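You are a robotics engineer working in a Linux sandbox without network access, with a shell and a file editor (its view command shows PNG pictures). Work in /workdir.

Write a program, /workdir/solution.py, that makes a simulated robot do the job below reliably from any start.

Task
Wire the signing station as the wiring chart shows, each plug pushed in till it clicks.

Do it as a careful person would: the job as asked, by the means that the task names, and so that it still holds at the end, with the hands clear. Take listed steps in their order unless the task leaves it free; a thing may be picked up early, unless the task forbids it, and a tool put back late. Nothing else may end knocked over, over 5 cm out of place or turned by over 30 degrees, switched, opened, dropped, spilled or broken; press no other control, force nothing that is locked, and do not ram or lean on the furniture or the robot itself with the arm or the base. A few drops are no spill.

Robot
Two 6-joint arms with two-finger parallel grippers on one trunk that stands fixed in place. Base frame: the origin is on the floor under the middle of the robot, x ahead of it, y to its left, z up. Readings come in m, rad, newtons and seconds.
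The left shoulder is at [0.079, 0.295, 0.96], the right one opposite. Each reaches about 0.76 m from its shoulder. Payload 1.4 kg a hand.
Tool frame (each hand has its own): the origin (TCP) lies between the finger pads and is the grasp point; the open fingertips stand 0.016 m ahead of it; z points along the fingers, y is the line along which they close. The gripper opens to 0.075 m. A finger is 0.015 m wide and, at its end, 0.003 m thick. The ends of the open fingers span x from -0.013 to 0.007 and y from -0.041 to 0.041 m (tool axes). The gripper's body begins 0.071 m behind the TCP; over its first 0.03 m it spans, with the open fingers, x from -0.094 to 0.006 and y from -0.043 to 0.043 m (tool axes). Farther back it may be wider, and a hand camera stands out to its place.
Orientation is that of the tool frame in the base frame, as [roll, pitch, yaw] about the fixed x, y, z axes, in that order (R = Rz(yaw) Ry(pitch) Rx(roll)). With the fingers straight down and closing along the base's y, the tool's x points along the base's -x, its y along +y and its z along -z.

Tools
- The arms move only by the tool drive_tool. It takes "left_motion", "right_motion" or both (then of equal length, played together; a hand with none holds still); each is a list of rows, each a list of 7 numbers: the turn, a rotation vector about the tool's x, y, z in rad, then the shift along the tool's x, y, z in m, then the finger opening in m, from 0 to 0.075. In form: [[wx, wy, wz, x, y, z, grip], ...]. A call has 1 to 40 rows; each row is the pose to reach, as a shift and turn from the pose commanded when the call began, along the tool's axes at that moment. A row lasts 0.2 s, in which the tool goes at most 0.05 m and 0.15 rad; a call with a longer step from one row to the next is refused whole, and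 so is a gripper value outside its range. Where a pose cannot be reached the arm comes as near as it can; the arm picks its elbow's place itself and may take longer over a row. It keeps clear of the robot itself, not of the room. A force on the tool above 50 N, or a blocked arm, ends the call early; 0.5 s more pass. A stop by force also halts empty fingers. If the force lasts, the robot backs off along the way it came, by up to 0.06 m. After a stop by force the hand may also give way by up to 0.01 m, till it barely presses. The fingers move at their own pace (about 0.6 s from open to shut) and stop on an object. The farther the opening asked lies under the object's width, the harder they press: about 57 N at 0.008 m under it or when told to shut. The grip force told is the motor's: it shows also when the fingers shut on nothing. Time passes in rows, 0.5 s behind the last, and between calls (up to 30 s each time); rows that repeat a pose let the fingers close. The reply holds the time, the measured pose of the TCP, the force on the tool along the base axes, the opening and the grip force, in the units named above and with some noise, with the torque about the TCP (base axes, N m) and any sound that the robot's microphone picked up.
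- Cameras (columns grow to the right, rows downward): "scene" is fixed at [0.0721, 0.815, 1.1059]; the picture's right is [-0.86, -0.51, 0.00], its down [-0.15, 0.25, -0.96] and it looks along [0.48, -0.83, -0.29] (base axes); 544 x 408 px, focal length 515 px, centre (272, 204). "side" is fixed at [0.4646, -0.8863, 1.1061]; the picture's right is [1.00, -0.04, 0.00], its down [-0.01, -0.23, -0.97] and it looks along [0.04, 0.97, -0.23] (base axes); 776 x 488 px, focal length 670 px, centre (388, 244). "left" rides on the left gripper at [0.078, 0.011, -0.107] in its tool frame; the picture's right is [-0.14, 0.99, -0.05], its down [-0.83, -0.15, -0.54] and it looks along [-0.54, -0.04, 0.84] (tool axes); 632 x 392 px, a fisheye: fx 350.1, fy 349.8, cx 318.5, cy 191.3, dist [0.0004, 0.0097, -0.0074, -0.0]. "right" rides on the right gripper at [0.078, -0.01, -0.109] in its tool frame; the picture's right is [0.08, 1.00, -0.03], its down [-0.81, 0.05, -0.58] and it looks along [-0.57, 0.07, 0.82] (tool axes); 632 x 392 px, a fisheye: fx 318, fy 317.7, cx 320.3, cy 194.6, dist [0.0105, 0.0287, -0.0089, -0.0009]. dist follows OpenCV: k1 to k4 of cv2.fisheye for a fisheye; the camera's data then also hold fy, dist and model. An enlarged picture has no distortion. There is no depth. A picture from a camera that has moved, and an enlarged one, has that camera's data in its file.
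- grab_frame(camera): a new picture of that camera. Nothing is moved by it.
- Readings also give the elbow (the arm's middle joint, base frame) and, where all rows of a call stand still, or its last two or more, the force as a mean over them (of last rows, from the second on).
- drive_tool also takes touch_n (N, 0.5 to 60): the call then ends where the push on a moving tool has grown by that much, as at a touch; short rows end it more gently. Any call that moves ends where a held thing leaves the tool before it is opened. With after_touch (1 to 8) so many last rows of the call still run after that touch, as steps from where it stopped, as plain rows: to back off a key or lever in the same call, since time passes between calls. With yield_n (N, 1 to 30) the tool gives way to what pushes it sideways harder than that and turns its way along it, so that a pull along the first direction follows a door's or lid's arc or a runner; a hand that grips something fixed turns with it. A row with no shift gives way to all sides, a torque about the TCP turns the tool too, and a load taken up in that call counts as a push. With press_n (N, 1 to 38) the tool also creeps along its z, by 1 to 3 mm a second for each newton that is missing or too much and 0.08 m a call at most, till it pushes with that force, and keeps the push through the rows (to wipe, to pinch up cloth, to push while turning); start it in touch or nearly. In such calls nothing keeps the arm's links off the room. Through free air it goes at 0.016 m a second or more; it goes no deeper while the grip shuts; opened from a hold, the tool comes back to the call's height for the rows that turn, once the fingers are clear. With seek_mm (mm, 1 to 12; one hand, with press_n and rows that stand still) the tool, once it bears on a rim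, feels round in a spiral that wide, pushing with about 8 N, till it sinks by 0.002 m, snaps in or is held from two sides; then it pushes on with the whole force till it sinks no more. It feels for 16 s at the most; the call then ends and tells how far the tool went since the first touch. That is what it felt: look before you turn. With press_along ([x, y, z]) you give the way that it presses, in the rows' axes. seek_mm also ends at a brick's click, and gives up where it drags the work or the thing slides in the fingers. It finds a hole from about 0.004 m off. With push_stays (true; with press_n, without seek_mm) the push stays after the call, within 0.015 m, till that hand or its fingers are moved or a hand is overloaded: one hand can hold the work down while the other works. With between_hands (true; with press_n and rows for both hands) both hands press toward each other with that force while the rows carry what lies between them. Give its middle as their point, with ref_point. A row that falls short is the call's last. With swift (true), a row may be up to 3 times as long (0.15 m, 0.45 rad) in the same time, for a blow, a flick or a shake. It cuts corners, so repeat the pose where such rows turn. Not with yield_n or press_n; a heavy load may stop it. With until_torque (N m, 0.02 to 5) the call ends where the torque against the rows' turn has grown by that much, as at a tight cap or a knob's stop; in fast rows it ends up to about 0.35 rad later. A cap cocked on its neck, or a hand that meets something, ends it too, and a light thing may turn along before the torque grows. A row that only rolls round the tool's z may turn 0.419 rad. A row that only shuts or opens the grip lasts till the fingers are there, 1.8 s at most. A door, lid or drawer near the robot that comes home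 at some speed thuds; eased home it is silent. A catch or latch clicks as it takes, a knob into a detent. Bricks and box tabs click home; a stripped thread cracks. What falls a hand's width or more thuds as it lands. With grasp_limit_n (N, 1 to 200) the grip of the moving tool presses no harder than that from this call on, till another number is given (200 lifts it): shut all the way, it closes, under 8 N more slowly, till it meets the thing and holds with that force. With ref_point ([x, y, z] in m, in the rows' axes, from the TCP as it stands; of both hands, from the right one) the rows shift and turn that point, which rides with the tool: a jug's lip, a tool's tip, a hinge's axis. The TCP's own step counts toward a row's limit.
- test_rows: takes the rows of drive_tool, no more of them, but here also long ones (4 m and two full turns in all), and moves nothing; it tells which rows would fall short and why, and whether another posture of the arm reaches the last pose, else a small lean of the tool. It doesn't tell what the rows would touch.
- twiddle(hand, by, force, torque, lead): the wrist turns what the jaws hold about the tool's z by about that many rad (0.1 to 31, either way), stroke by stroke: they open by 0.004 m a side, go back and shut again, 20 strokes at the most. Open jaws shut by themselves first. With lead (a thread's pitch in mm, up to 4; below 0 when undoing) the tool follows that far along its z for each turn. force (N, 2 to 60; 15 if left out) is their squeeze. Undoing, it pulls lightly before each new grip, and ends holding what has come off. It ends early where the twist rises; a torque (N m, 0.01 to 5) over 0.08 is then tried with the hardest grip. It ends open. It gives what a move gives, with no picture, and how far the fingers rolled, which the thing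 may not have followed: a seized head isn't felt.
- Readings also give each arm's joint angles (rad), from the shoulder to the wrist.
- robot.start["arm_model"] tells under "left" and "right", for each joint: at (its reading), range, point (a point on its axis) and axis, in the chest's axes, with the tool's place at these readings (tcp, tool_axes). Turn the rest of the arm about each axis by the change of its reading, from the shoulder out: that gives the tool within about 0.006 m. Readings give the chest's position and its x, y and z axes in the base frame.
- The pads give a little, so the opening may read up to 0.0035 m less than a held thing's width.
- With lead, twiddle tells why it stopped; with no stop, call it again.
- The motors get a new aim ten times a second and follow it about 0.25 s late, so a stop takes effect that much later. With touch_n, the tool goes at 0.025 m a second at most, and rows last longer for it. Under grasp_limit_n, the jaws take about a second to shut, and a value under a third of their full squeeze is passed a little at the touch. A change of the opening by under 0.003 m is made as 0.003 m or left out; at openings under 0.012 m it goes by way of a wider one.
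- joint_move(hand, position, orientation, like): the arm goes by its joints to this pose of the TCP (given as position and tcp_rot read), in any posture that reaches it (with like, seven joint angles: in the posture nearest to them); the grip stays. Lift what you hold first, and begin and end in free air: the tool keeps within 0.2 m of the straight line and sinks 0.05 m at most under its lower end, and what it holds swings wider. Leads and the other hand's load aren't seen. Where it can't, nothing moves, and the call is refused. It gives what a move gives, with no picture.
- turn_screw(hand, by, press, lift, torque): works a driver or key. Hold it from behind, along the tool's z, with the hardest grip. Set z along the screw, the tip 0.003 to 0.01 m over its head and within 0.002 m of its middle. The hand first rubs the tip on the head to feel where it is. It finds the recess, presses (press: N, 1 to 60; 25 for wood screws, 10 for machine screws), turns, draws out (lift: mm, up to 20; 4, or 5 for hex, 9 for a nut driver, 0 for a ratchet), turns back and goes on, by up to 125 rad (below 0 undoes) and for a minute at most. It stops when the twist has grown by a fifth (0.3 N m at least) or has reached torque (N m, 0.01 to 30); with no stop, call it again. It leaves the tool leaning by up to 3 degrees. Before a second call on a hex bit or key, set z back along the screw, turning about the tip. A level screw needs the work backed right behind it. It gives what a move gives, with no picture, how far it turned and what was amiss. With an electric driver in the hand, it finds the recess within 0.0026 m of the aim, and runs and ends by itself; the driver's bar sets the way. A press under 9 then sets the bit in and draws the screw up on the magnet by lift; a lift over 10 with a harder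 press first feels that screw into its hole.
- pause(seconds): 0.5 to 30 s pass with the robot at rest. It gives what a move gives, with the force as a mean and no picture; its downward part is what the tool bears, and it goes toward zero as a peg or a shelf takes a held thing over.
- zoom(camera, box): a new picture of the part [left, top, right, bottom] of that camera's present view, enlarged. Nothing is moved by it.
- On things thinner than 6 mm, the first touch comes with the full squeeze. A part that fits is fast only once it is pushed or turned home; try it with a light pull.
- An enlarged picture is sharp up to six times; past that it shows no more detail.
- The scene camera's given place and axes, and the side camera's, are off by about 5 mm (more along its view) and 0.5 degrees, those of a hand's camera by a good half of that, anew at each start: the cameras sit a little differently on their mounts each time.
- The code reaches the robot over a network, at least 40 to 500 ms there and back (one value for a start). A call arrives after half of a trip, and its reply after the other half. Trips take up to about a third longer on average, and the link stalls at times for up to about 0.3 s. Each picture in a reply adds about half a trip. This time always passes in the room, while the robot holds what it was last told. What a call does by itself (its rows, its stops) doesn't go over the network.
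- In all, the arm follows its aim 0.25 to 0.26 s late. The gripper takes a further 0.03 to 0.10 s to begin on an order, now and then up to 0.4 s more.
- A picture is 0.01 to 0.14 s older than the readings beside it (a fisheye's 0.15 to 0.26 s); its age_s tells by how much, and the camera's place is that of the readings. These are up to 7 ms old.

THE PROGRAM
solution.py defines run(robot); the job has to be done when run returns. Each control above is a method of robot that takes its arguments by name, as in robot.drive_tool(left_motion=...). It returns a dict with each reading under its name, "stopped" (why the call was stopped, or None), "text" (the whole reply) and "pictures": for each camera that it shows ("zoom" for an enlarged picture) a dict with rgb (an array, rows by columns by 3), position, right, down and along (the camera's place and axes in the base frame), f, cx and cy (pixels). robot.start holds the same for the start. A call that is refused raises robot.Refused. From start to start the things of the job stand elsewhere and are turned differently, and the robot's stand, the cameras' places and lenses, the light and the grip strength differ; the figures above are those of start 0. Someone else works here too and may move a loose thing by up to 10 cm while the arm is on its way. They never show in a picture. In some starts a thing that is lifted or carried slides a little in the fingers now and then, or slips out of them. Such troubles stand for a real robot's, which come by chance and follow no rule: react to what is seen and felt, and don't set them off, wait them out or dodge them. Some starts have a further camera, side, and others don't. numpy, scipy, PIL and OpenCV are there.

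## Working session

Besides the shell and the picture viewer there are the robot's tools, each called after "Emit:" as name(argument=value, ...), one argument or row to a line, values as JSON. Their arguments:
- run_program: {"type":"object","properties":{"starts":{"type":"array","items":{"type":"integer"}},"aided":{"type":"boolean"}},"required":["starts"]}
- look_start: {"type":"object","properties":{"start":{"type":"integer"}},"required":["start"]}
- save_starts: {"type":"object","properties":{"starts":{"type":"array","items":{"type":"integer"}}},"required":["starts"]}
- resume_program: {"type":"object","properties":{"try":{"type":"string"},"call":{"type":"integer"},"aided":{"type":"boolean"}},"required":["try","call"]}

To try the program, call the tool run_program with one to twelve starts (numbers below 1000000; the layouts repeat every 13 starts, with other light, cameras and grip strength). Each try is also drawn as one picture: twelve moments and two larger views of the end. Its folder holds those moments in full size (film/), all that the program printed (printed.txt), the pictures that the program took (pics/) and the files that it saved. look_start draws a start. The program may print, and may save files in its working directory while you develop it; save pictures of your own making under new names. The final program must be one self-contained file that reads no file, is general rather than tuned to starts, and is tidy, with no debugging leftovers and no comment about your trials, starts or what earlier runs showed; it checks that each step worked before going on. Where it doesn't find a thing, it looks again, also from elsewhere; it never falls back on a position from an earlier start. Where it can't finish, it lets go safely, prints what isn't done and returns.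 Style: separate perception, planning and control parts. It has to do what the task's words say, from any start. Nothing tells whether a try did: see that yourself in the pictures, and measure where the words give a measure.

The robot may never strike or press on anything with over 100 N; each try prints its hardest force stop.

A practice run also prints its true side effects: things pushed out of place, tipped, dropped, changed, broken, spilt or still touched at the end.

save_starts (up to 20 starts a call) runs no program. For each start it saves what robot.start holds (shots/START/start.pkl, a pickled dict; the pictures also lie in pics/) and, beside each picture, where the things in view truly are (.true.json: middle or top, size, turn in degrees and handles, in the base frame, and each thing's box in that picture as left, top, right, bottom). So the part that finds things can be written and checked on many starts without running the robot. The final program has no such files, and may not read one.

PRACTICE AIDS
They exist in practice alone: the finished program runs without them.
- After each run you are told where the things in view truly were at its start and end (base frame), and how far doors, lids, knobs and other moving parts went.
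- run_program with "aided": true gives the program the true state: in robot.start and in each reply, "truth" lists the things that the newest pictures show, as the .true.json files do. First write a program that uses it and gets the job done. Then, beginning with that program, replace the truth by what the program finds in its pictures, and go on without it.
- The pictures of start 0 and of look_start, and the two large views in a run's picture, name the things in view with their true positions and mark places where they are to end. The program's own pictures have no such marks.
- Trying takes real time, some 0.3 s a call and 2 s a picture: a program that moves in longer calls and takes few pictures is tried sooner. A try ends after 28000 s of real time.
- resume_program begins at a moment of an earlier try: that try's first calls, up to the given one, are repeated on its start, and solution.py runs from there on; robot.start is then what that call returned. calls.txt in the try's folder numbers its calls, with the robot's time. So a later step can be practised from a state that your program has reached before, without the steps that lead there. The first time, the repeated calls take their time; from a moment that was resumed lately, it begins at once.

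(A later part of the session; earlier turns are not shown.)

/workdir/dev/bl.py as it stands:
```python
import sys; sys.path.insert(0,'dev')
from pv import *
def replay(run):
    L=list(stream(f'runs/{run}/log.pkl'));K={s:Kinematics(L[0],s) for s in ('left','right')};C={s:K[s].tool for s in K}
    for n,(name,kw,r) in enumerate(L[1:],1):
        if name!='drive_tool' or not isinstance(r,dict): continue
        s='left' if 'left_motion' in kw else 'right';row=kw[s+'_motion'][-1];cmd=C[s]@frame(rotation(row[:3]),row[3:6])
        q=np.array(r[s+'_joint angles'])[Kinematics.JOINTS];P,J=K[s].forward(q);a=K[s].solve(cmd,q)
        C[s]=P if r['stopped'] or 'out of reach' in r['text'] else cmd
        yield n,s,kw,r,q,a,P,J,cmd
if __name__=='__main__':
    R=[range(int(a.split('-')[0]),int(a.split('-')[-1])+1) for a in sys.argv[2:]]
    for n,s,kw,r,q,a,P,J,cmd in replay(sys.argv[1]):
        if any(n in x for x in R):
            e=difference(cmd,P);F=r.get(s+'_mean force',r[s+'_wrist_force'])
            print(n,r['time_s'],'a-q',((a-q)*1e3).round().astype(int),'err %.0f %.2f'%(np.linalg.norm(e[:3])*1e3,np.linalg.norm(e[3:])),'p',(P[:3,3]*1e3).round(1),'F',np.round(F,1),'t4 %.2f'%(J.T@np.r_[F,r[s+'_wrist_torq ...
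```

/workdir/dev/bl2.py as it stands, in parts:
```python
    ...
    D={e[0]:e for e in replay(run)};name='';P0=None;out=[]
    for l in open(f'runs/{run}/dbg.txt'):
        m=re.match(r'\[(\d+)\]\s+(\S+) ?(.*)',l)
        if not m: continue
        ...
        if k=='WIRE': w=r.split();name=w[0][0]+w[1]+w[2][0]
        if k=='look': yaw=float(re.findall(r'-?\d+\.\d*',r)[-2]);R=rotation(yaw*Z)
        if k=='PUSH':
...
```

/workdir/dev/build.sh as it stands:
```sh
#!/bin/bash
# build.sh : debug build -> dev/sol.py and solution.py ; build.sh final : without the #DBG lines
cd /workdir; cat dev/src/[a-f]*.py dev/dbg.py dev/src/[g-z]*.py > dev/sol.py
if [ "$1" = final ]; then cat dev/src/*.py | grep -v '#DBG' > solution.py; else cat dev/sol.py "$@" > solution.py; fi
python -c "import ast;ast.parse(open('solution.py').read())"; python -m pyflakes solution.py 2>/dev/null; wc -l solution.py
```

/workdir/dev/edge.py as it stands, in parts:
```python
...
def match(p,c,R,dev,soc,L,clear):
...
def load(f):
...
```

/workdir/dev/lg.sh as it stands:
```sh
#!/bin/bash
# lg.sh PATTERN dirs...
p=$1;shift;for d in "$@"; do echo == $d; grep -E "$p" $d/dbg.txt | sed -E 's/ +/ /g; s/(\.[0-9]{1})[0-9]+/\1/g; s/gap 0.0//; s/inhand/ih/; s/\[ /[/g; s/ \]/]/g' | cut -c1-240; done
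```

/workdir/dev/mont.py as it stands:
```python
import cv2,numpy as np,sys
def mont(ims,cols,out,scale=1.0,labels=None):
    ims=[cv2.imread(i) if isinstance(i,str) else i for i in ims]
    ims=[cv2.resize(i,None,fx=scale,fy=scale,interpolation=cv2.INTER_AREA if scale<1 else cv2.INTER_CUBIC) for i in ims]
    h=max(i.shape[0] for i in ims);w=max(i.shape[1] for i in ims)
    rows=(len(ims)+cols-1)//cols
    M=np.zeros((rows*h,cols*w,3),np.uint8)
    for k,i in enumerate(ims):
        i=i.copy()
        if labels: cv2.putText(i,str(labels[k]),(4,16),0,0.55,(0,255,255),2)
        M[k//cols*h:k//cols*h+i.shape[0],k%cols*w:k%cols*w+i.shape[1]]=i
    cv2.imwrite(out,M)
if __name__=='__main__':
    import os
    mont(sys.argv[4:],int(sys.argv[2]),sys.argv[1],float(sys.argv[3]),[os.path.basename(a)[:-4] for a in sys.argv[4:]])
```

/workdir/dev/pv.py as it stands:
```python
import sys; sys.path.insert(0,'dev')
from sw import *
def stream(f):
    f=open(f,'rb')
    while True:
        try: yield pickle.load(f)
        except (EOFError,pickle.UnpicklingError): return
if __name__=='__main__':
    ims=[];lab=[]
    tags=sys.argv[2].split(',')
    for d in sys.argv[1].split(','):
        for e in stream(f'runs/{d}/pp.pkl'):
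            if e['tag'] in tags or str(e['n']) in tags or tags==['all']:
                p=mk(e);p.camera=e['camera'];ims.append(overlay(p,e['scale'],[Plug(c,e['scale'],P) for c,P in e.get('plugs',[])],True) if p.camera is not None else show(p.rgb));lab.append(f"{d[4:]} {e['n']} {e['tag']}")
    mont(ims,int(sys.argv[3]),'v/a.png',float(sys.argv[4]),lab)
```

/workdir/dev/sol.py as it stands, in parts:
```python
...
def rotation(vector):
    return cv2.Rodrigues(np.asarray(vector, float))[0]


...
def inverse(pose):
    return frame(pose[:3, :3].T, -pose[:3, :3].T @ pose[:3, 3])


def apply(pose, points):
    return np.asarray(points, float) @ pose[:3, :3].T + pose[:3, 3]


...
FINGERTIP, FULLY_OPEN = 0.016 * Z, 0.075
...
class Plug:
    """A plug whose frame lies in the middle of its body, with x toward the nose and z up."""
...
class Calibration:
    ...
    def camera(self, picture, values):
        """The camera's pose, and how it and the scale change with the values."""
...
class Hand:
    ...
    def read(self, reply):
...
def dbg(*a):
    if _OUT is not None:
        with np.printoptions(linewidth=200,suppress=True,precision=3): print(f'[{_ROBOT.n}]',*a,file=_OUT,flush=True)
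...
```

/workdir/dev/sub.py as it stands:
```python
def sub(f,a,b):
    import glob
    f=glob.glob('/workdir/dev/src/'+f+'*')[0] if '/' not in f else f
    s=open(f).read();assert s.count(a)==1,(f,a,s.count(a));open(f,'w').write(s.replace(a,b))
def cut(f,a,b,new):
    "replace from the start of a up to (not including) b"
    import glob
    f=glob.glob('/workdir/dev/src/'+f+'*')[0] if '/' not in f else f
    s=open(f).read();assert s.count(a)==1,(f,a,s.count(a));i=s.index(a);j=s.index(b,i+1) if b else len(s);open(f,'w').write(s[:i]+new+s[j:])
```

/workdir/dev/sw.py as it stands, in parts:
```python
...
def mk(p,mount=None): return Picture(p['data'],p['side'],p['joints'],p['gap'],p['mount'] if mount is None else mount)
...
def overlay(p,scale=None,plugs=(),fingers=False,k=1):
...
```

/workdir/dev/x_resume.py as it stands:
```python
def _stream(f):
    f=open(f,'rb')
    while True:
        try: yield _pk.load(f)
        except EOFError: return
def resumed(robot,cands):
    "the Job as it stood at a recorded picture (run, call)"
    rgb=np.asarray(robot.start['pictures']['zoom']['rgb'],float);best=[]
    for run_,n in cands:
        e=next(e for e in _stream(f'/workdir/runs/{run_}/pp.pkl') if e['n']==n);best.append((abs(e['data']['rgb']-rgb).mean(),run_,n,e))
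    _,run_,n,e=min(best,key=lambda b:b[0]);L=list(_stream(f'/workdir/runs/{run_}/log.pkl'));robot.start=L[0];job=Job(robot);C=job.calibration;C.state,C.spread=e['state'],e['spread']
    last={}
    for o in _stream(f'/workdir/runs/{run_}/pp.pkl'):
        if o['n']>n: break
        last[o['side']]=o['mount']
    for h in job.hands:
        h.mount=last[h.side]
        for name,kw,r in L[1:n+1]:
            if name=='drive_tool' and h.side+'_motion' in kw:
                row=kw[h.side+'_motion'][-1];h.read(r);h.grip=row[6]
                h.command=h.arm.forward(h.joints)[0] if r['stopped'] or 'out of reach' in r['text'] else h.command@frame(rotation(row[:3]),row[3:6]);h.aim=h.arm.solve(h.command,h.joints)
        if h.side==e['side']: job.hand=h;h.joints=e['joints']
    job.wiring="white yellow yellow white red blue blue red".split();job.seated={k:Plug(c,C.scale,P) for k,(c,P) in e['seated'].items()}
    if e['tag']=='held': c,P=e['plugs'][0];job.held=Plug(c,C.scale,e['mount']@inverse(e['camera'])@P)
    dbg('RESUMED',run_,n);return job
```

```bash
cd /workdir; ls -d runs/013*; dev/lg.sh " W |HELD" runs/013* | cut -c1-130
```

```text
runs/013_start7
== runs/013_start7
[1] HELD 0.5 tip [-41.0 7.3 1.8] rpy [0.0 21.0 -5.8] ih [-2.3 -1.0 1.9 1.5 28.2 0.1] kin [-41.0 7.3 1.8] F [-6.4 -2.8 0.5]
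[2] W 0.0 1 (0, 0, 0) (0, 0) tip [-32.5 58.7 25.] rot [1.1 -6.3 -5.2] F [-3. -2. -0.] 
[3] W 3.0 2 (0, 0, 0) (0, 0) tip [-31.3 57.7 25.2] rot [0.9 -6.4 -4.9] F [-6. -2. 0.] 
[4] W 6.0 4 (0, 0, 0) (0, 0) tip [-30.3 56.9 25.6] rot [0.4 -6.4 -4.4] F [-8. -2. 0.] 
[5] W 8.0 6 (0, 0, 0) (0, 0) tip [-29.3 56. 26.6] rot [0. -6.4 -4.2] F [-9. -0. -0.] 
[6] HELD 0.5 tip [-35.2 3.3 3.9] rpy [-0.5 21.1 -4.5] ih [-2.0 -1.9 1.7 2.0 28.3 0.7] kin [-35.2 3.3 3.9] F [-8.5 -0.1 -0.5]
[7] W 8.0 6 (0, 2, 0) (0, 0) tip [-28.5 56.1 25.9] rot [0.1 -4.9 -3.9] F [-11. -3. -1.] 
[8] W 8.0 6 (0, 4, 0) (0, 0) tip [-28.1 56.1 25.2] rot [-0.1 -3.3 -3.8] F [-11. -3. -2.] 
[9] W 8.0 6 (0, 2, 0) (0, 0) tip [-27.5 56.6 25.7] rot [0.2 -3.9 -3.8] F [-2. 4. 4.] 
[10] W 8.0 6 (0, 0, 0) (0, 0) tip [-27.9 56.6 26.2] rot [0.3 -5.2 -3.8] F [-4. 3. 5.] 
[11] W 8.0 6 (0, -2, 0) (0, 0) tip [-28.2 56.7 26.8] rot [0.1 -7.1 -3.8] F [-3. 2. 5.] 
[12] W 8.0 6 (0, -4, 0) (0, 0) tip [-28.8 56.3 27.3] rot [-0.1 -9.2 -3.7] F [-4. 3. 5.] 
[13] W 8.0 6 (0, -2, 0) (0, 0) tip [-29.2 56. 26.8] rot [-0.1 -8.8 -3.8] F [-11. -4. 0.] 
[14] W 8.0 6 (0, 0, 0) (0, 0) tip [-28.6 56.2 26.6] rot [-0.1 -7.1 -3.9] F [-11. -3. -0.] 
[15] HELD 0.4 tip [-33.0 12.1 3.2] rpy [-3.1 21.8 -2.3] ih [-1.5 5.9 1.9 -0.5 29.6 3.5] kin [-33.0 12.1 3.2] F [-11.3 -3.2 -0.3]
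[16] W 8.0 6 (0, 0, 2) (0, 0) tip [-27.9 56.4 26.8] rot [-0.2 -7. -3.4] F [-6. 2. 4.] 
[17] W 8.0 6 (0, 0, 4) (0, 0) tip [-27.6 56.2 26.5] rot [-0.3 -6.6 -1.9] F [-7. 2. 4.] 
[18] W 8.0 6 (0, 0, 0) (0, 0) tip [-28.5 56.1 26.2] rot [0.3 -6.4 -3.] F [-11. -4. -0.] 
[19] W 8.0 6 (0, 0, -2) (0, 0) tip [-28.5 56.5 25.9] rot [1. -6. -5.1] F [-12. -5. -0.] 
[20] W 8.0 6 (0, 0, -4) (0, 0) tip [-28.6 56.7 25.6] rot [1.5 -5.5 -7.] F [-11. -4. -0.] 
[21] W 8.0 6 (0, 0, 0) (0, 0) tip [-27.6 56.5 26.4] rot [0.1 -5.7 -4.1] F [-4. 4. 4.] 
[22] W 8.0 6 (2, 0, 0) (0, 0) tip [-27.6 56. 26.8] rot [0.6 -6.6 -4.] F [-3. 4. 4.] 
[23] W 8.0 6 (4, 0, 0) (0, 0) tip [-27.4 55.6 26.8] rot [2.2 -6.9 -3.8] F [-3. 4. 5.] 
[24] W 8.0 6 (0, 0, 0) (0, 0) tip [-28.1 56. 26.] rot [1.5 -6.1 -3.7] F [-11. -3. 0.] 
[25] W 8.0 6 (-2, 0, 0) (0, 0) tip [-28. 56.3 25.7] rot [-0.1 -5.4 -3.8] F [-11. -3. -0.] 
[26] W 8.0 6 (-4, 0, 0) (0, 0) tip [-28.1 56.8 25.5] rot [-0.8 -4.5 -4.1] F [-11. -5. -0.] 
[27] W 8.0 6 (0, 0, 0) (0, 0) tip [-27.4 56.5 26.4] rot [0. -6. -4.] F [-3. 4. 5.] 
[28] HELD 0.7 tip [-30.9 11.2 3.3] rpy [-6.6 21.0 -6.1] ih [-0.7 6.7 1.0 -3.6 28.0 0.5] kin [-30.9 11.2 3.3] F [-2.5 3.8 4.9]
[29] W 8.0 6 (0, 0, 0) (0, 3) tip [-26.8 56.1 27.9] rot [-0.1 -6.3 -3.8] F [-2. 4. 2.] 
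[30] W 8.0 6 (0, 0, 0) (0, -3) tip [-28.4 56.8 24.7] rot [-0. -5.9 -3.8] F [-11. -3. 4.] 
[31] W 8.0 6 (0, 0, 0) (0, 0) tip [-27.5 56.5 26.3] rot [-0. -6.1 -3.8] F [-6. 1. 3.] 
[32] W 8.0 6 (0, 0, 0) (2, 0) tip [-27.6 57.7 26.8] rot [0. -6.2 -3.7] F [-7. -2. 2.] 
[33] W 8.0 6 (0, 0, 0) (-2, 0) tip [-27.2 55.3 26.2] rot [-0. -6.3 -4.] F [-3. 6. 3.] 
[34] W 8.0 6 (0, 0, 0) (0, 0) tip [-27.6 56.2 26.2] rot [0. -6.3 -3.9] F [-8. -0. 4.] 
[35] HELD 0.6 tip [-30.9 11. 2.6] rpy [-6.7 21.4 -6.6] ih [-0.2 6.8 0.9 -3.6 28.7 -0.0] kin [-30.9 11. 2.6] F [-7.9 -0.4 3.7]
[36] W 11.0 8 (0, 0, 0) (0, 0) tip [-26.8 55.6 26.8] rot [-0.1 -6.4 -3.8] F [-8. 2. 3.] 
[37] W 11.0 8 (0, 2, 0) (0, 0) tip [-26.2 55. 26.4] rot [-0.2 -5.5 -3.7] F [-13. -3. -1.] 
[38] W 11.0 8 (0, 0, 2) (0, 0) tip [-25.8 55.4 27.2] rot [-0.1 -6.4 -2.7] F [-5. 3. 4.] 
[39] W 11.0 8 (0, -2, 0) (0, 0) tip [-26.1 55.7 27.2] rot [0.1 -7.5 -2.8] F [-5. 3. 5.] 
[40] W 11.0 8 (0, 0, -2) (0, 0) tip [-25.9 55.4 26.8] rot [0.4 -6.7 -4.5] F [-13. -4. -0.] 
[41] W 11.0 10 (0, 0, 0) (0, 0) tip [-24.5 54.8 27.9] rot [0.2 -6.8 -4.3] F [-6. 4. 4.] 
[42] W 11.0 10 (0, 2, 0) (0, 0) tip [-24.9 54.3 27.1] rot [0.1 -5.9 -4.1] F [-16. -3. -2.] 
[43] W 11.0 10 (0, 0, 2) (0, 0) tip [-24.4 54.8 27.9] rot [0.2 -6.9 -3.1] F [-7. 3. 5.] 
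[44] W 11.0 10 (0, -2, 0) (0, 0) tip [-24.8 54.9 27.9] rot [0.4 -7.7 -2.8] F [-8. 1. 3.] 
[45] W 11.0 10 (0, 0, -2) (0, 0) tip [-25.5 54.7 27.2] rot [0.6 -6.9 -4.2] F [-15. -3. -1.] 
[46] W 11.0 12 (0, 0, 0) (0, 0) tip [-23.9 53.8 28.3] rot [0.2 -7.1 -3.6] F [-8. 3. -1.] 
[47] W 11.0 12 (0, 2, 0) (0, 0) tip [-24.1 53.4 27.5] rot [0. -6.2 -3.6] F [-17. -4. -2.] 
[48] W 11.0 12 (0, 0, 2) (0, 0) tip [-23.5 53.7 28.1] rot [0.1 -7.1 -2.8] F [-9. 4. 3.] 
[49] W 11.0 12 (0, -2, 0) (0, 0) tip [-23.8 54.1 28.5] rot [0.2 -7.9 -2.4] F [-8. 2. 5.] 
[50] W 11.0 12 (0, 0, -2) (0, 0) tip [-24.6 53.8 28.] rot [0.5 -7.3 -3.4] F [-15. -3. -1.] 
[51] W 11.0 14 (0, 0, 0) (0, 0) tip [-23.4 53.2 29.1] rot [0.2 -7.5 -3.1] F [-10. 3. -1.] 
[52] W 11.0 14 (0, 2, 0) (0, 0) tip [-23.5 52.8 28.4] rot [0.1 -7.1 -3.] F [-19. -4. -2.] 
[53] W 11.0 14 (0, 0, 2) (0, 0) tip [-23. 53.1 29.] rot [0.1 -7.6 -2.5] F [-10. 4. 3.] 
[54] W 11.0 14 (0, -2, 0) (0, 0) tip [-23.4 53.3 29.3] rot [0.3 -8.4 -2.1] F [-9. 3. 3.] 
[55] W 11.0 14 (0, 0, -2) (0, 0) tip [-23.9 52.9 28.7] rot [0.5 -7.9 -3.2] F [-19. -4. -3.] 
[56] W 11.0 16 (0, 0, 0) (0, 0) tip [-22.7 52.6 29.5] rot [0.3 -8.1 -2.7] F [-11. 4. -2.] 
[57] W 11.0 16 (0, 2, 0) (0, 0) tip [-23. 52.2 29.] rot [0.1 -7.7 -2.7] F [-19. -3. -3.] 
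[58] W 11.0 16 (0, 0, 2) (0, 0) tip [-22.3 52.6 29.6] rot [0.1 -8.1 -2.2] F [-11. 5. 4.] 
[59] W 11.0 16 (0, -2, 0) (0, 0) tip [-22.7 52.9 29.9] rot [0.3 -9. -1.9] F [-11. 3. 3.] 
[60] W 11.0 16 (0, 0, -2) (0, 0) tip [-23.3 52.1 29.4] rot [0.4 -8.3 -2.8] F [-19. -4. -2.] 
[61] W 11.0 18 (0, 0, 0) (0, 0) tip [-22.1 51.8 30.3] rot [0.2 -8.5 -2.4] F [-15. 2. -1.] 
[62] W 11.0 18 (0, 2, 0) (0, 0) tip [-22.4 51.4 29.9] rot [0.1 -8.3 -2.4] F [-23. -3. -4.] 
[63] W 11.0 18 (0, 0, 2) (0, 0) tip [-21.7 52. 30.5] rot [-0. -8.5 -2.] F [-13. 5. 2.] 
[64] W 11.0 18 (0, -2, 0) (0, 0) tip [-21.9 52.1 30.8] rot [-0. -9.3 -1.6] F [-12. 5. 3.] 
[65] W 11.0 18 (0, 0, -2) (0, 0) tip [-22.7 51.8 30.1] rot [0.1 -8.8 -2.2] F [-21. -3. -3.] 
[66] W 11.0 20 (0, 0, 0) (0, 0) tip [-21.7 51.2 31.1] rot [-0.1 -9. -2.1] F [-16. 2. -4.] 
[67] W 11.0 20 (0, 2, 0) (0, 0) tip [-21.8 50.8 30.5] rot [-0.3 -8.5 -2.1] F [-23. -4. -4.] 
[68] W 11.0 20 (0, 0, 2) (0, 0) tip [-20.9 51.2 31.5] rot [-0.3 -9. -1.6] F [-14. 4. 3.] 
[69] W 11.0 20 (0, -2, 0) (0, 0) tip [-21.2 51.4 31.8] rot [-0.2 -9.8 -1.3] F [-14. 5. 2.] 
[70] W 11.0 20 (0, 0, -2) (0, 0) tip [-22.2 51. 31.1] rot [-0.1 -9.5 -1.6] F [-24. -3. -4.] 
[71] HELD 0.7 tip [-22.8 4.8 7.1] rpy [-7.7 17.9 -6.8] ih [1.0 7.3 0.0 -4.4 28.6 -2.1] kin [-22.8 4.8 7.1] F [-23.8 -3.2 -3.7]
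```

```bash
cd /workdir && grep RESUMED runs/013*/dbg.txt; python - <<'E'
import sys; sys.path.insert(0,'dev')
from pv import *
L=list(stream('runs/013_start7/log.pkl'));print({k:v for k,v in L[0].items() if k not in('pictures','text','arm_model')},L[0]['pictures'].keys());print({k:v for k,v in L[0]['pictures']['zoom'].items() if k!='rgb'},L[0]['pictures']['zoom']['rgb'].mean())
E
sed -n 43,47p runs/012_start7/calls.txt
```

```text
[0] RESUMED 012_start0 39
{'stopped': None, 'time_s': 72.2, 'left_position': [0.2737, 0.316, 1.0202], 'left_tcp_rot': [-3.101, 0.183, -3.115], 'left_wrist_force': [0.1, -0.2, -2.1], 'left_wrist_torque': [0.02, -0.02, 0.02], 'left_finger_gap': 0.075, 'left_gripper_force': 0.1, 'left_joint angles': [-0.101, -0.206, 0.0, 1.833, 1.335, 1.517, -0.075], 'left_elbow': [0.026, 0.2969, 1.218], 'right_position': [0.4872, 0.0721, 0.8025], 'right_tcp_rot': [3.129, 0.588, -3.06], 'right_wrist_force': [-4.3, -4.4, 0.4], 'right_wrist_torque': [0.04, -0.08, -0.05], 'right_finger_gap': 0.0144, 'right_gripper_force': 56.4, 'right_joint angles': [0.777, 1.016, 0.0, 1.07, 0.574, 1.923, 0.602], 'right_elbow': [0.2339, -0.129, 1.0991], 'chest position': [-0.0, -0.0, 0.9599], 'chest axes': [[1.0, 0.0, 0.0], [0.0, 1.0, 0.0], [0.0, 0.0, 1.0]], '1.52 times; it has an f, cx and cy of its own': ''} dict_keys(['zoom'])
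{'position': array([0.363, 0.052, 0.847]), 'right': array([-0.167,  0.985, -0.044]), 'down': array([0.374, 0.105, 0.921]), 'along': array([ 0.912,  0.138, -0.386]), 'f': 524.1, 'cx': 308.9, 'cy': 321.7, 'age_s': 0.194} 78.85179491801527
43 68.9 s zoom
44 72.0 s drive_tool
45 72.2 s zoom
46 74.2 s drive_tool
47 75.9 s drive_tool
```

```bash
cd /workdir && python - <<'E'
import sys; sys.path.insert(0,'/workdir/dev')
from sub import *
cut('dev/x_resume.py',"    rgb=np.asarray","L=list(","""    run_,n=next((r,n) for r,n in cands if abs(float(open(f'/workdir/runs/{r}/calls.txt').read().split('\\n')[n-1].split()[1])-robot.start['time_s'])<.06)
    e=next(e for e in _stream(f'/workdir/runs/{run_}/pp.pkl') if e['n']==n);""")
E
dev/build.sh dev/x_resume.py dev/x4.py; cat > dev/w.py <<'E'
import sys,re
for d in sys.argv[1:]:
    o=''
    for l in open(d+'/dbg.txt'):
        if 'HELD' in l: print(o);o='';print(re.sub(r'(\.\d)\d+',r'\1',re.sub(' +',' ',l))[:110].split('kin')[0])
        elif ' W ' in l:
            m=re.search(r'W (\S+) (\S+) \((.*?)\) \((.*?)\) tip \[\s*(\S+).*rot \[(.*?)\]',l);t=m[3].split(', ');s=m[4].replace(' ','')
            o+=f"F{m[2]}"+''.join(a+b+'(%s)'%c for a,b,c in zip('rpy',t,m[6].split()) if b!='0')+('s'+s if s!='0,0' else '')+f"={m[5]}{'!SNAP' if 'snap' in l else ''} "
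    print(o)
E
```

```text
1426 solution.py
```

Emit:
resume_program(
  try="012_start7",
  call=45,
)

```text
start 7: the program ran to its end; ended at 184 s after 71 calls; force stops 0; side effects: sd blue lead a is still touched; picture: runs/014_start7/film.png
truly, at the start (base frame, m): white lead middle [0.323, 0.366, 0.747]; white plug middle [0.341, 0.181, 0.75], turned -114.0 degrees; white plug middle [0.484, 0.414, 0.75], turned -152.0 degrees; yellow lead middle [0.356, 0.306, 0.747]; yellow plug middle [0.397, 0.238, 0.75], turned -105.0 degrees; yellow plug middle [0.448, 0.327, 0.75], turned -108.0 degrees; red lead middle [0.306, -0.072, 0.747]; red plug middle [0.402, 0.119, 0.75], turned -61.0 degrees; red plug middle [0.409, -0.155, 0.75], turned -42.0 degrees; blue lead middle [0.351, 0.027, 0.748]; blue plug middle [0.443, 0.038, 0.751], turned -122.0 degrees; blue plug middle [0.385, -0.058, 0.751], turned -120.0 degrees
truly, at the end (base frame, m): white lead middle [0.323, 0.366, 0.747]; white plug middle [0.341, 0.181, 0.75], turned -114.0 degrees; white plug middle [0.484, 0.414, 0.75], turned -152.0 degrees; yellow lead middle [0.356, 0.306, 0.747]; yellow plug middle [0.397, 0.238, 0.75], turned -105.0 degrees; yellow plug middle [0.448, 0.327, 0.75], turned -108.0 degrees; red lead middle [0.306, -0.072, 0.747]; red plug middle [0.402, 0.119, 0.75], turned -61.0 degrees; red plug middle [0.409, -0.155, 0.75], turned -42.0 degrees; blue lead middle [0.41, 0.014, 0.759]; blue plug middle [0.514, 0.062, 0.782], turned -85.0 degrees; blue plug middle [0.414, -0.093, 0.751], turned -144.0 degrees; wiring chart middle [0.788, 0.188, 0.899], turned -84.0 degrees; cream cleaner middle [0.744, -0.236, 0.852], turned 148.0 degrees
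```

Emit:
resume_program(
  try="012_start0",
  call=39,
)

```text
start 0: the program ran to its end; ended at 223 s after 71 calls; force stops 0; side effects: sd blue lead a is still touched; picture: runs/015_start0/film.png
truly, at the start (base frame, m): white lead middle [0.279, 0.134, 0.741]; white plug middle [0.427, 0.011, 0.743], turned -75.0 degrees; white plug middle [0.339, 0.348, 0.743], turned -45.0 degrees; yellow lead middle [0.377, 0.261, 0.741]; yellow plug middle [0.428, 0.187, 0.744], turned -108.0 degrees; yellow plug middle [0.463, 0.299, 0.744], turned -100.0 degrees; red lead middle [0.358, -0.11, 0.74]; red plug middle [0.407, 0.068, 0.743], turned -65.0 degrees; red plug middle [0.525, -0.189, 0.743], turned -65.0 degrees; blue lead middle [0.414, -0.107, 0.741]; blue plug middle [0.449, -0.013, 0.745], turned -51.0 degrees; blue plug middle [0.499, -0.117, 0.745], turned -50.0 degrees
truly, at the end (base frame, m): white lead middle [0.279, 0.134, 0.741]; white plug middle [0.427, 0.011, 0.743], turned -75.0 degrees; white plug middle [0.339, 0.348, 0.743], turned -45.0 degrees; yellow lead middle [0.377, 0.261, 0.741]; yellow plug middle [0.428, 0.187, 0.744], turned -108.0 degrees; yellow plug middle [0.463, 0.299, 0.744], turned -100.0 degrees; red lead middle [0.358, -0.11, 0.74]; red plug middle [0.407, 0.068, 0.743], turned -65.0 degrees; red plug middle [0.525, -0.189, 0.743], turned -65.0 degrees; blue lead middle [0.47, -0.036, 0.753]; blue plug middle [0.557, 0.026, 0.776], turned -78.0 degrees; blue plug middle [0.521, -0.109, 0.745], turned -98.0 degrees; wiring chart middle [0.797, 0.241, 0.893], turned -80.0 degrees
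```

```bash
cd /workdir; python dev/w.py runs/014* runs/015*
```

```text
[1] HELD 1.0 tip [-3.1 -0.2 0.4 ] rpy [ 0.2 -1.6 0.0] inhand [-1.7 -0.4 1.1 1.0 2.5 0.4] 
F1=2.2 F2=3.4 F4=4.8 F6=6.1 
[6] HELD 0.9 tip [0.5 0.0 1.1] rpy [-0.5 -0.3 0.2] inhand [-1.7 -0.4 1.1 0.9 2.7 0.3] 
F6p2(2.)=6.1 F6p4(4.2)=6.3 F6p2(3.5)=6.7 F6=6.8 F6p-2(-0.1)=6.9 F6p-4(-2.1)=6.9 F6p-2(-1.6)=6.5 F6=6.8 
[15] HELD 0.9 tip [ 1.4 -0.0 0.9] rpy [-0.6 0.0 0.5] inhand [-1.7 -0.4 1.4 1.0 3.8 0.4] 
F6y2(0.8)=7. F6y4(2.8)=7.4 F6=6.6 F6y-2(-1.)=6.3 F6y-4(-2.8)=7.6 F6=8.9 F6r2(0.3)=9.1 F6r4(1.6)=9.4 F6=8.2 F6r-2(-0.4)=8.1 F6r-4(-1.3)=7.8 F6=9.1 
[28] HELD 0.9 tip [ 3.5 -0.4 2.9] rpy [ 0.3 -2.1 -0.4] inhand [-1.8 -0.5 1.8 1.3 0.6 -0.2] 
F6s0,3=9.1 F6s0,-3=8. F6=8.7 F6s2,0=8.6 F6s-2,0=8.7 F6=8.5 
[35] HELD 0.8 tip [ 3.3 -0.5 3.1] rpy [ 0.4 -2.6 -0.5 ] inhand [-2.0 -0.5 1.9 1.3 0.4 -0.2 ] 
F8=8.9 F8p2(2.3)=9.1 F8y2(1.1)=9.8 F8p-2(0.4)=9.5 F8y-2(-0.8)=8.9 F10=10.1 F10p2(1.9)=10.1 F10y2(0.6)=10.7 F10p-2(0.2)=10.5 F10y-2(-0.9)=9.9 F12=10.6 F12p2(1.9)=10.9 F12y2(0.6)=11.8 F12p-2(0.4)=11.2 F12y-2(-1.1)=10.7 F14=12.1 F14p2(1.9)=11.8 F14y2(0.2)=12.7 F14p-2(-0.)=12.6 F14y-2(-1.1)=11.7 F16=13.3 F16p2(1.7)=13.1 F16y2(0.1)=13.7 F16p-2(-0.1)=13.5 F16y-2(-1.1)=12.9 F18=14. F18p2(1.3)=13.9 F18y2(-0.3)=14.4 F18p-2(-0.3)=14.4 F18y-2(-1.1)=13.8 F20=14.9 F20p2(1.4)=14.9 F20y2(-0.4)=15.6 F20p-2(-0.1)=15.4 F20y-2(-1.2)=14.8 
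[71] HELD 0.8 tip [11.5 -7.6 5.5] rpy [ 0.3 -2.5 -1.9] inhand [-2.0 -0.6 2.1 1.1 1.1 -0.2] 


[1] HELD 1.0 tip [-2.9 -0.5 -0.5] rpy [-0.4 0.2 -0.3] inhand [-2.9 -0.3 1.8 0.4 2.8 -0.1] 
F1=2. F2=3.6 F4=6.4 F6=9. 
[6] HELD 0.5 tip [3.8 0.0 0.5] rpy [-0.0 1.0 0.5] inhand [-3.1 -0.3 1.7 0.6 3.5 0.2] 
F6p2(1.4)=9.9 F6p4(3.4)=10.3 F6p2(2.6)=11. F6=10.8 F6p-2(-1.)=10.3 F6p-4(-2.8)=10.3 F6p-2(-2.2)=10.6 F6=11.2 
[15] HELD 0.8 tip [ 6.4 -0.2 2.6] rpy [ 0.3 -0.7 0.1] inhand [-3.1 -0.5 2.3 0.9 2.2 -0.3] 
F6y2(1.5)=10.9 F6y4(2.9)=10.8 F6=11.1 F6y-2(-0.2)=11.1 F6y-4(-2.1)=10.9 F6=10.7 F6r2(1.3)=10.8 F6r4(2.5)=10.9 F6=11. F6r-2(0.5)=13.1 F6r-4(-0.3)=13.1 F6=13. 
[28] HELD 1.0 tip [ 8.7 -0.0 0.9] rpy [-0.3 2.2 0.3] inhand [-3.2 -0.3 1.8 0.5 4.8 0.1] 
F6s0,3=13.6 F6s0,-3=12.3!SNAP F6=13.8 F6s2,0=13.6 F6s-2,0=14.1 F6=14.2 
[35] HELD 0.6 tip [9.9 0.0 0.7] rpy [0.0 2.7 0.3] inhand [-3.4 -0.4 2.1 0.4 5.7 0.1] 
F8=14.8 F8p2(0.8)=15.7 F8y2(1.2)=14.8 F8p-2(-1.3)=14.6 F8y-2(-0.)=15. F10=15.9 F10p2(0.6)=16.4 F10y2(1.1)=15.4 F10p-2(-1.6)=15.1 F10y-2(-0.2)=15.9 F12=16.6 F12p2(0.5)=17.2 F12y2(1.1)=16. F12p-2(-1.6)=15.8 F12y-2(-0.1)=16.6 F14=17.4 F14p2(0.5)=17.8 F14y2(1.)=16.9 F14p-2(-1.6)=16.7 F14y-2(-0.2)=17.3 F16=18.2 F16p2(0.2)=18.9 F16y2(0.9)=17.8 F16p-2(-1.6)=17.2 F16y-2(-0.3)=18. F18=18.9 F18p2(0.2)=19.2 F18y2(0.7)=18.2 F18p-2(-2.1)=17.9 F18y-2(-0.4)=18.8 F20=19.2 F20p2(-0.2)=20. F20y2(0.6)=18.8 F20p-2(-2.)=18.3 F20y-2(-0.5)=19.5 
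[71] HELD 0.7 tip [10.4 0.2 0.3] rpy [0.3 3.2 0.1] inhand [-3.7 -0.4 2.2 0.3 6.3 0.1] 
```

```bash
cd /workdir && export OMP_NUM_THREADS=1 OPENBLAS_NUM_THREADS=1 && cat > dev/bl3.py <<'E'
import sys,re; sys.path.insert(0,'dev')
from bl import *
from scipy.optimize import nnls
KP=np.array([80,80,80,10,10,10.]);PU=[]
for run in sys.argv[1:]:
    D={e[0]:e for e in replay(run)};name=''
    for l in open(f'runs/{run}/dbg.txt'):
        m=re.match(r'\[(\d+)\]\s+(\S+) ?(.*)',l)
        if not m: continue
        n,k,r=m.groups();n=int(n)
        if k=='WIRE': w=r.split();name=w[0][0]+w[1]+w[2][0]
        if k=='look': yaw=float(re.findall(r'-?\d+\.\d*',r)[-2]);R=rotation(yaw*Z)
        if k=='HELD': H=[float(x) for x in re.findall(r'-?\d+\.\d*',r)]
        if k=='PUSH':
            F=float(r.split()[0])
            if F==1: cur=dict(name=f'{run[9:]:>2} {n:4} {name}',R=R,H=H,S=[(0,D[max(i for i in D if i<n)])],ok=False);PU.append(cur)
            cur['S'].append((F,D[n]))
            if 'snap' in r: cur['ok']=True;cur['S'].append((.5,D[n+1]))
def st(p,e):
    P0=p['S'][0][1][6];tip=FINGERTIP+P0[:3,:3].T@p['R']@(.025*X);P,J=e[6],e[7];Jt=p['R'].T@(J[:3]+np.cross(J[3:].T,P[:3,:3]@tip).T)
    return (apply(P,tip)-apply(P0,tip))@p['R'],Jt
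A=[];b=[]
for p in PU:
    if p['ok']:
        (F,e1),(F0,e0)=p['S'][-2:];t1,J=st(p,e1);t0,_=st(p,e0);A.append(J*(J.T@X*(F-F0)));b.append(t1-t0)
A=np.concatenate(A);b=np.concatenate(b);c=nnls(A,b)[0];print('c',c*1e3,(A@c-b).reshape(-1,3).std(0)*1e3)
G=np.kron(np.eye(2),np.ones((3,1)));c2=G@nnls(A@G,b)[0];print('c',c2*1e3,(A@c2-b).reshape(-1,3).std(0)*1e3)
for p in sorted(PU,key=lambda p:p['name'][-3:-1]):
    if len(p['S'])>5:
        print(p['name'],'S' if p['ok'] else 'M',' '.join('%4.1f'%(p['H'][1]+1e3*(st(p,e)[0]-st(p,e)[1]@(c*(st(p,e)[1].T@X*F)))[0]) for F,e in p['S'][2:12]))
E
python dev/bl3.py 012_start0 012_start12 012_start7 012_start3
```

```text
c [   1.196    0.147    0.821    2.653    7.064 1360.017] [0.418 1.097 0.504]
c [0.999 0.999 0.999 1.769 1.769 1.769] [0.682 1.74  0.583]
 0   40 b5r M  1.7  2.5  4.8  4.9  6.6  6.8  8.8  8.6
 0   61 b5r M -0.5  1.4  3.5  3.9  3.9  4.2  4.9  4.2
 0   80 b5r M  1.5  4.5  4.7  5.4  6.8  7.2  7.0  7.8
 0  109 b5r M  0.9  1.9  4.0  4.6  5.7  6.5  6.1  6.9
 0  130 b5r M  1.3  1.1  4.3  4.1  4.7  5.4  5.1  4.9
 0  159 b5r M  0.6  0.5  1.6  2.2  2.2  3.0  3.0  3.4
 0  213 b5l S  1.4  4.3  4.5  5.4  5.5  7.1  6.9  6.8 10.8 11.5
12   48 b5r S  2.6  3.7  4.4  7.9  8.7  9.5 13.5 13.3
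 7  155 b5l S  0.1  0.5  2.7  5.2  6.4  6.7  6.5  6.1 10.6 11.0
 3   42 b5l S  0.2  1.4  2.4  5.5  7.4  7.2  8.0 11.1 11.1
 0  256 b6r S  2.3  4.9  6.7  8.1 11.3 12.9 12.5
12   82 b6r M  1.0  4.1  5.8  6.3  8.9  8.4  9.1
12  112 b6r M  2.9  5.0  5.2  5.2  5.5  5.8  6.0
12  185 b6r S  3.7  3.5  6.4  7.3 10.7 13.9 13.3
 7  198 b6l S  4.6  5.1  8.5  8.5 12.2 15.1 15.0
 3   82 b6r S  2.5  4.1  6.8  8.8 10.5 13.9 13.6
 0  442 r4l S  0.8  2.1  3.1  5.9  7.1
12  648 r4r S -2.0 -1.3  0.1  0.5  4.6  6.4  6.4
 7  924 r4l M -0.1  0.1  1.8  2.0  2.0  2.1  1.3  2.4
 7 1101 r4l S -0.3  1.0  1.9  2.1  4.5  8.1  7.9
 3  558 r4l S -0.5  0.1  0.8  1.2  4.6  7.3  7.1
 0  480 r7r S  0.9  2.6  3.4  5.7  9.8  9.0
12  685 r7r S  0.6  1.8  2.5  2.8  2.6  6.6  8.8  9.0
 7  504 r7r M  3.5  4.4  4.4  4.9  4.6  5.2  4.5
 7  528 r7r M  2.3  2.6  4.2  4.2  5.6  5.3  5.7
 7  560 r7r M  1.4  1.8  1.6  2.3  2.0  2.2  1.9
 7  584 r7r M  2.9  3.4  3.5  3.8  4.5  4.5  5.2
 7  610 r7r S  3.9  5.6  5.9  6.5 10.1 12.3 12.5
 3  283 r7r S  0.1  2.1  3.4  3.1  7.0  9.6  9.1
 0  511 w0l M  1.1  2.0  2.7  3.7  4.4  4.8  5.4
12  580 w0l S  1.1  2.5  3.6  3.3  6.9  8.8  9.2
 3  347 w0l M  0.8  2.1  2.2  4.6  4.8  4.6  5.0
 3  391 w0l M  0.2  2.1  2.3  4.5  4.4  4.9  5.0
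 3  435 w0l M  0.3  1.8  1.9  1.9  3.8  3.8  3.7
 3  495 w0l S  0.2  1.9  1.6  3.7  3.4  3.8  3.4  8.5  8.2
 0  548 w3l S  0.6  1.8  2.5  3.2  6.0  8.2  8.5
12  611 w3l S  1.8  2.5  2.8  4.6  4.6  7.3  9.9  9.8
 7  971 w3l M  0.0  0.9  1.0  3.2  3.0  3.1  3.5  3.6
 7 1038 w3l S  0.0  0.6  1.7  1.5  5.0  7.7  7.9
 0  292 y1l M -0.0  1.6  2.6  2.4  4.9  4.8  4.1  4.1 -2.5 -2.2
 0  755 y1l S  0.5  0.6  3.1  2.4  5.7  9.3  8.8
12  225 y1l S  1.4  2.6  3.0  2.3  6.0  9.2  9.1
 7  229 y1l S  0.0  1.7  1.8  2.1  2.6  6.2  8.1  8.2
 3  116 y1l M  1.4  2.7  1.9  5.1  5.3  4.8  5.0
 3  154 y1l M  1.7  2.5  2.7  4.4  5.5  5.1  5.1
 3  203 y1l S  1.0  2.6  3.0  3.9  6.4  8.6  9.2
 0  593 y2l M  6.1  6.4  6.5  6.0  6.1  6.4  5.8  6.2
 0  620 y2l M  6.4  6.4  6.9  6.2  6.5  6.7  6.5  6.2
 0  639 y2l M  5.2  6.0  6.5  5.9  6.2  6.2  5.5  5.4
 0  658 y2l M  5.2  5.0  4.7  5.0  5.6  4.6  4.7  4.7
 0  689 y2l M  2.5  2.0  2.5  2.7  2.2  2.9  3.1  2.5
 0  718 y2l M  3.7  4.0  4.1  4.2  3.9  4.5  3.9  3.6
 0  796 y2l S  1.4  1.5  2.0  3.7  4.0  6.9  9.1  9.4
12  262 y2l S  0.7  3.1  2.8  3.8  5.7  9.5  9.5
 7  399 y2l M  0.5  2.0  1.8  4.8  5.0  4.7  4.7  4.8
 7  462 y2l S -0.5  0.6  2.3  3.6  3.5  7.0  8.3  8.7
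 3  240 y2l S  0.2  0.4  2.6  3.6  3.6  6.5  9.0  8.9
```

```bash
cd /workdir && export OMP_NUM_THREADS=1 OPENBLAS_NUM_THREADS=1 && cat > dev/pv.py <<'E'
# pv.py COLS SCALE RUN:sel,sel RUN:sel ...   sel = tag | n | n-m
import sys; sys.path.insert(0,'dev')
from sw import *
def stream(f):
    f=open(f,'rb')
    while True:
        try: yield pickle.load(f)
        except (EOFError,pickle.UnpicklingError): return
def pic(e):
    p=mk(e);p.camera=e['camera'];p.tool=p.camera@inverse(p.mount);p.sockets=e.get('sockets',[]);return p
def select(specs):
    for a in specs:
        d,sel=a.split(':');sel=sel.split(',');R=[range(int(s.split('-')[0]),int(s.split('-')[-1])+1) for s in sel if s[0].isdigit()]
        d=d if 'start' in d else d.replace('_','_start')
        for e in stream(f'runs/{d}/pp.pkl'):
            if e['tag'] in sel or any(e['n'] in r for r in R): e['run']=d;yield e
if __name__=='__main__':
    ims=[];lab=[]
    for e in select(sys.argv[3:]):
        ims.append(cv2.resize(overlay(pic(e),e['scale'],[Plug(c,e['scale'],P) for c,P in e.get('plugs',[])],True),(632,632)));lab.append(f"{e['run'][9:]} {e['n']} {e['tag']}")
    mont(ims,int(sys.argv[1]),'v/a.png',float(sys.argv[2]),lab)
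E
python dev/pv.py 4 .75 012_3:297-298,305,320,510,516,518,chart 012_7:1051-1052,1061,659 012_0:592 012_12:301
```

```text
(no output)
```

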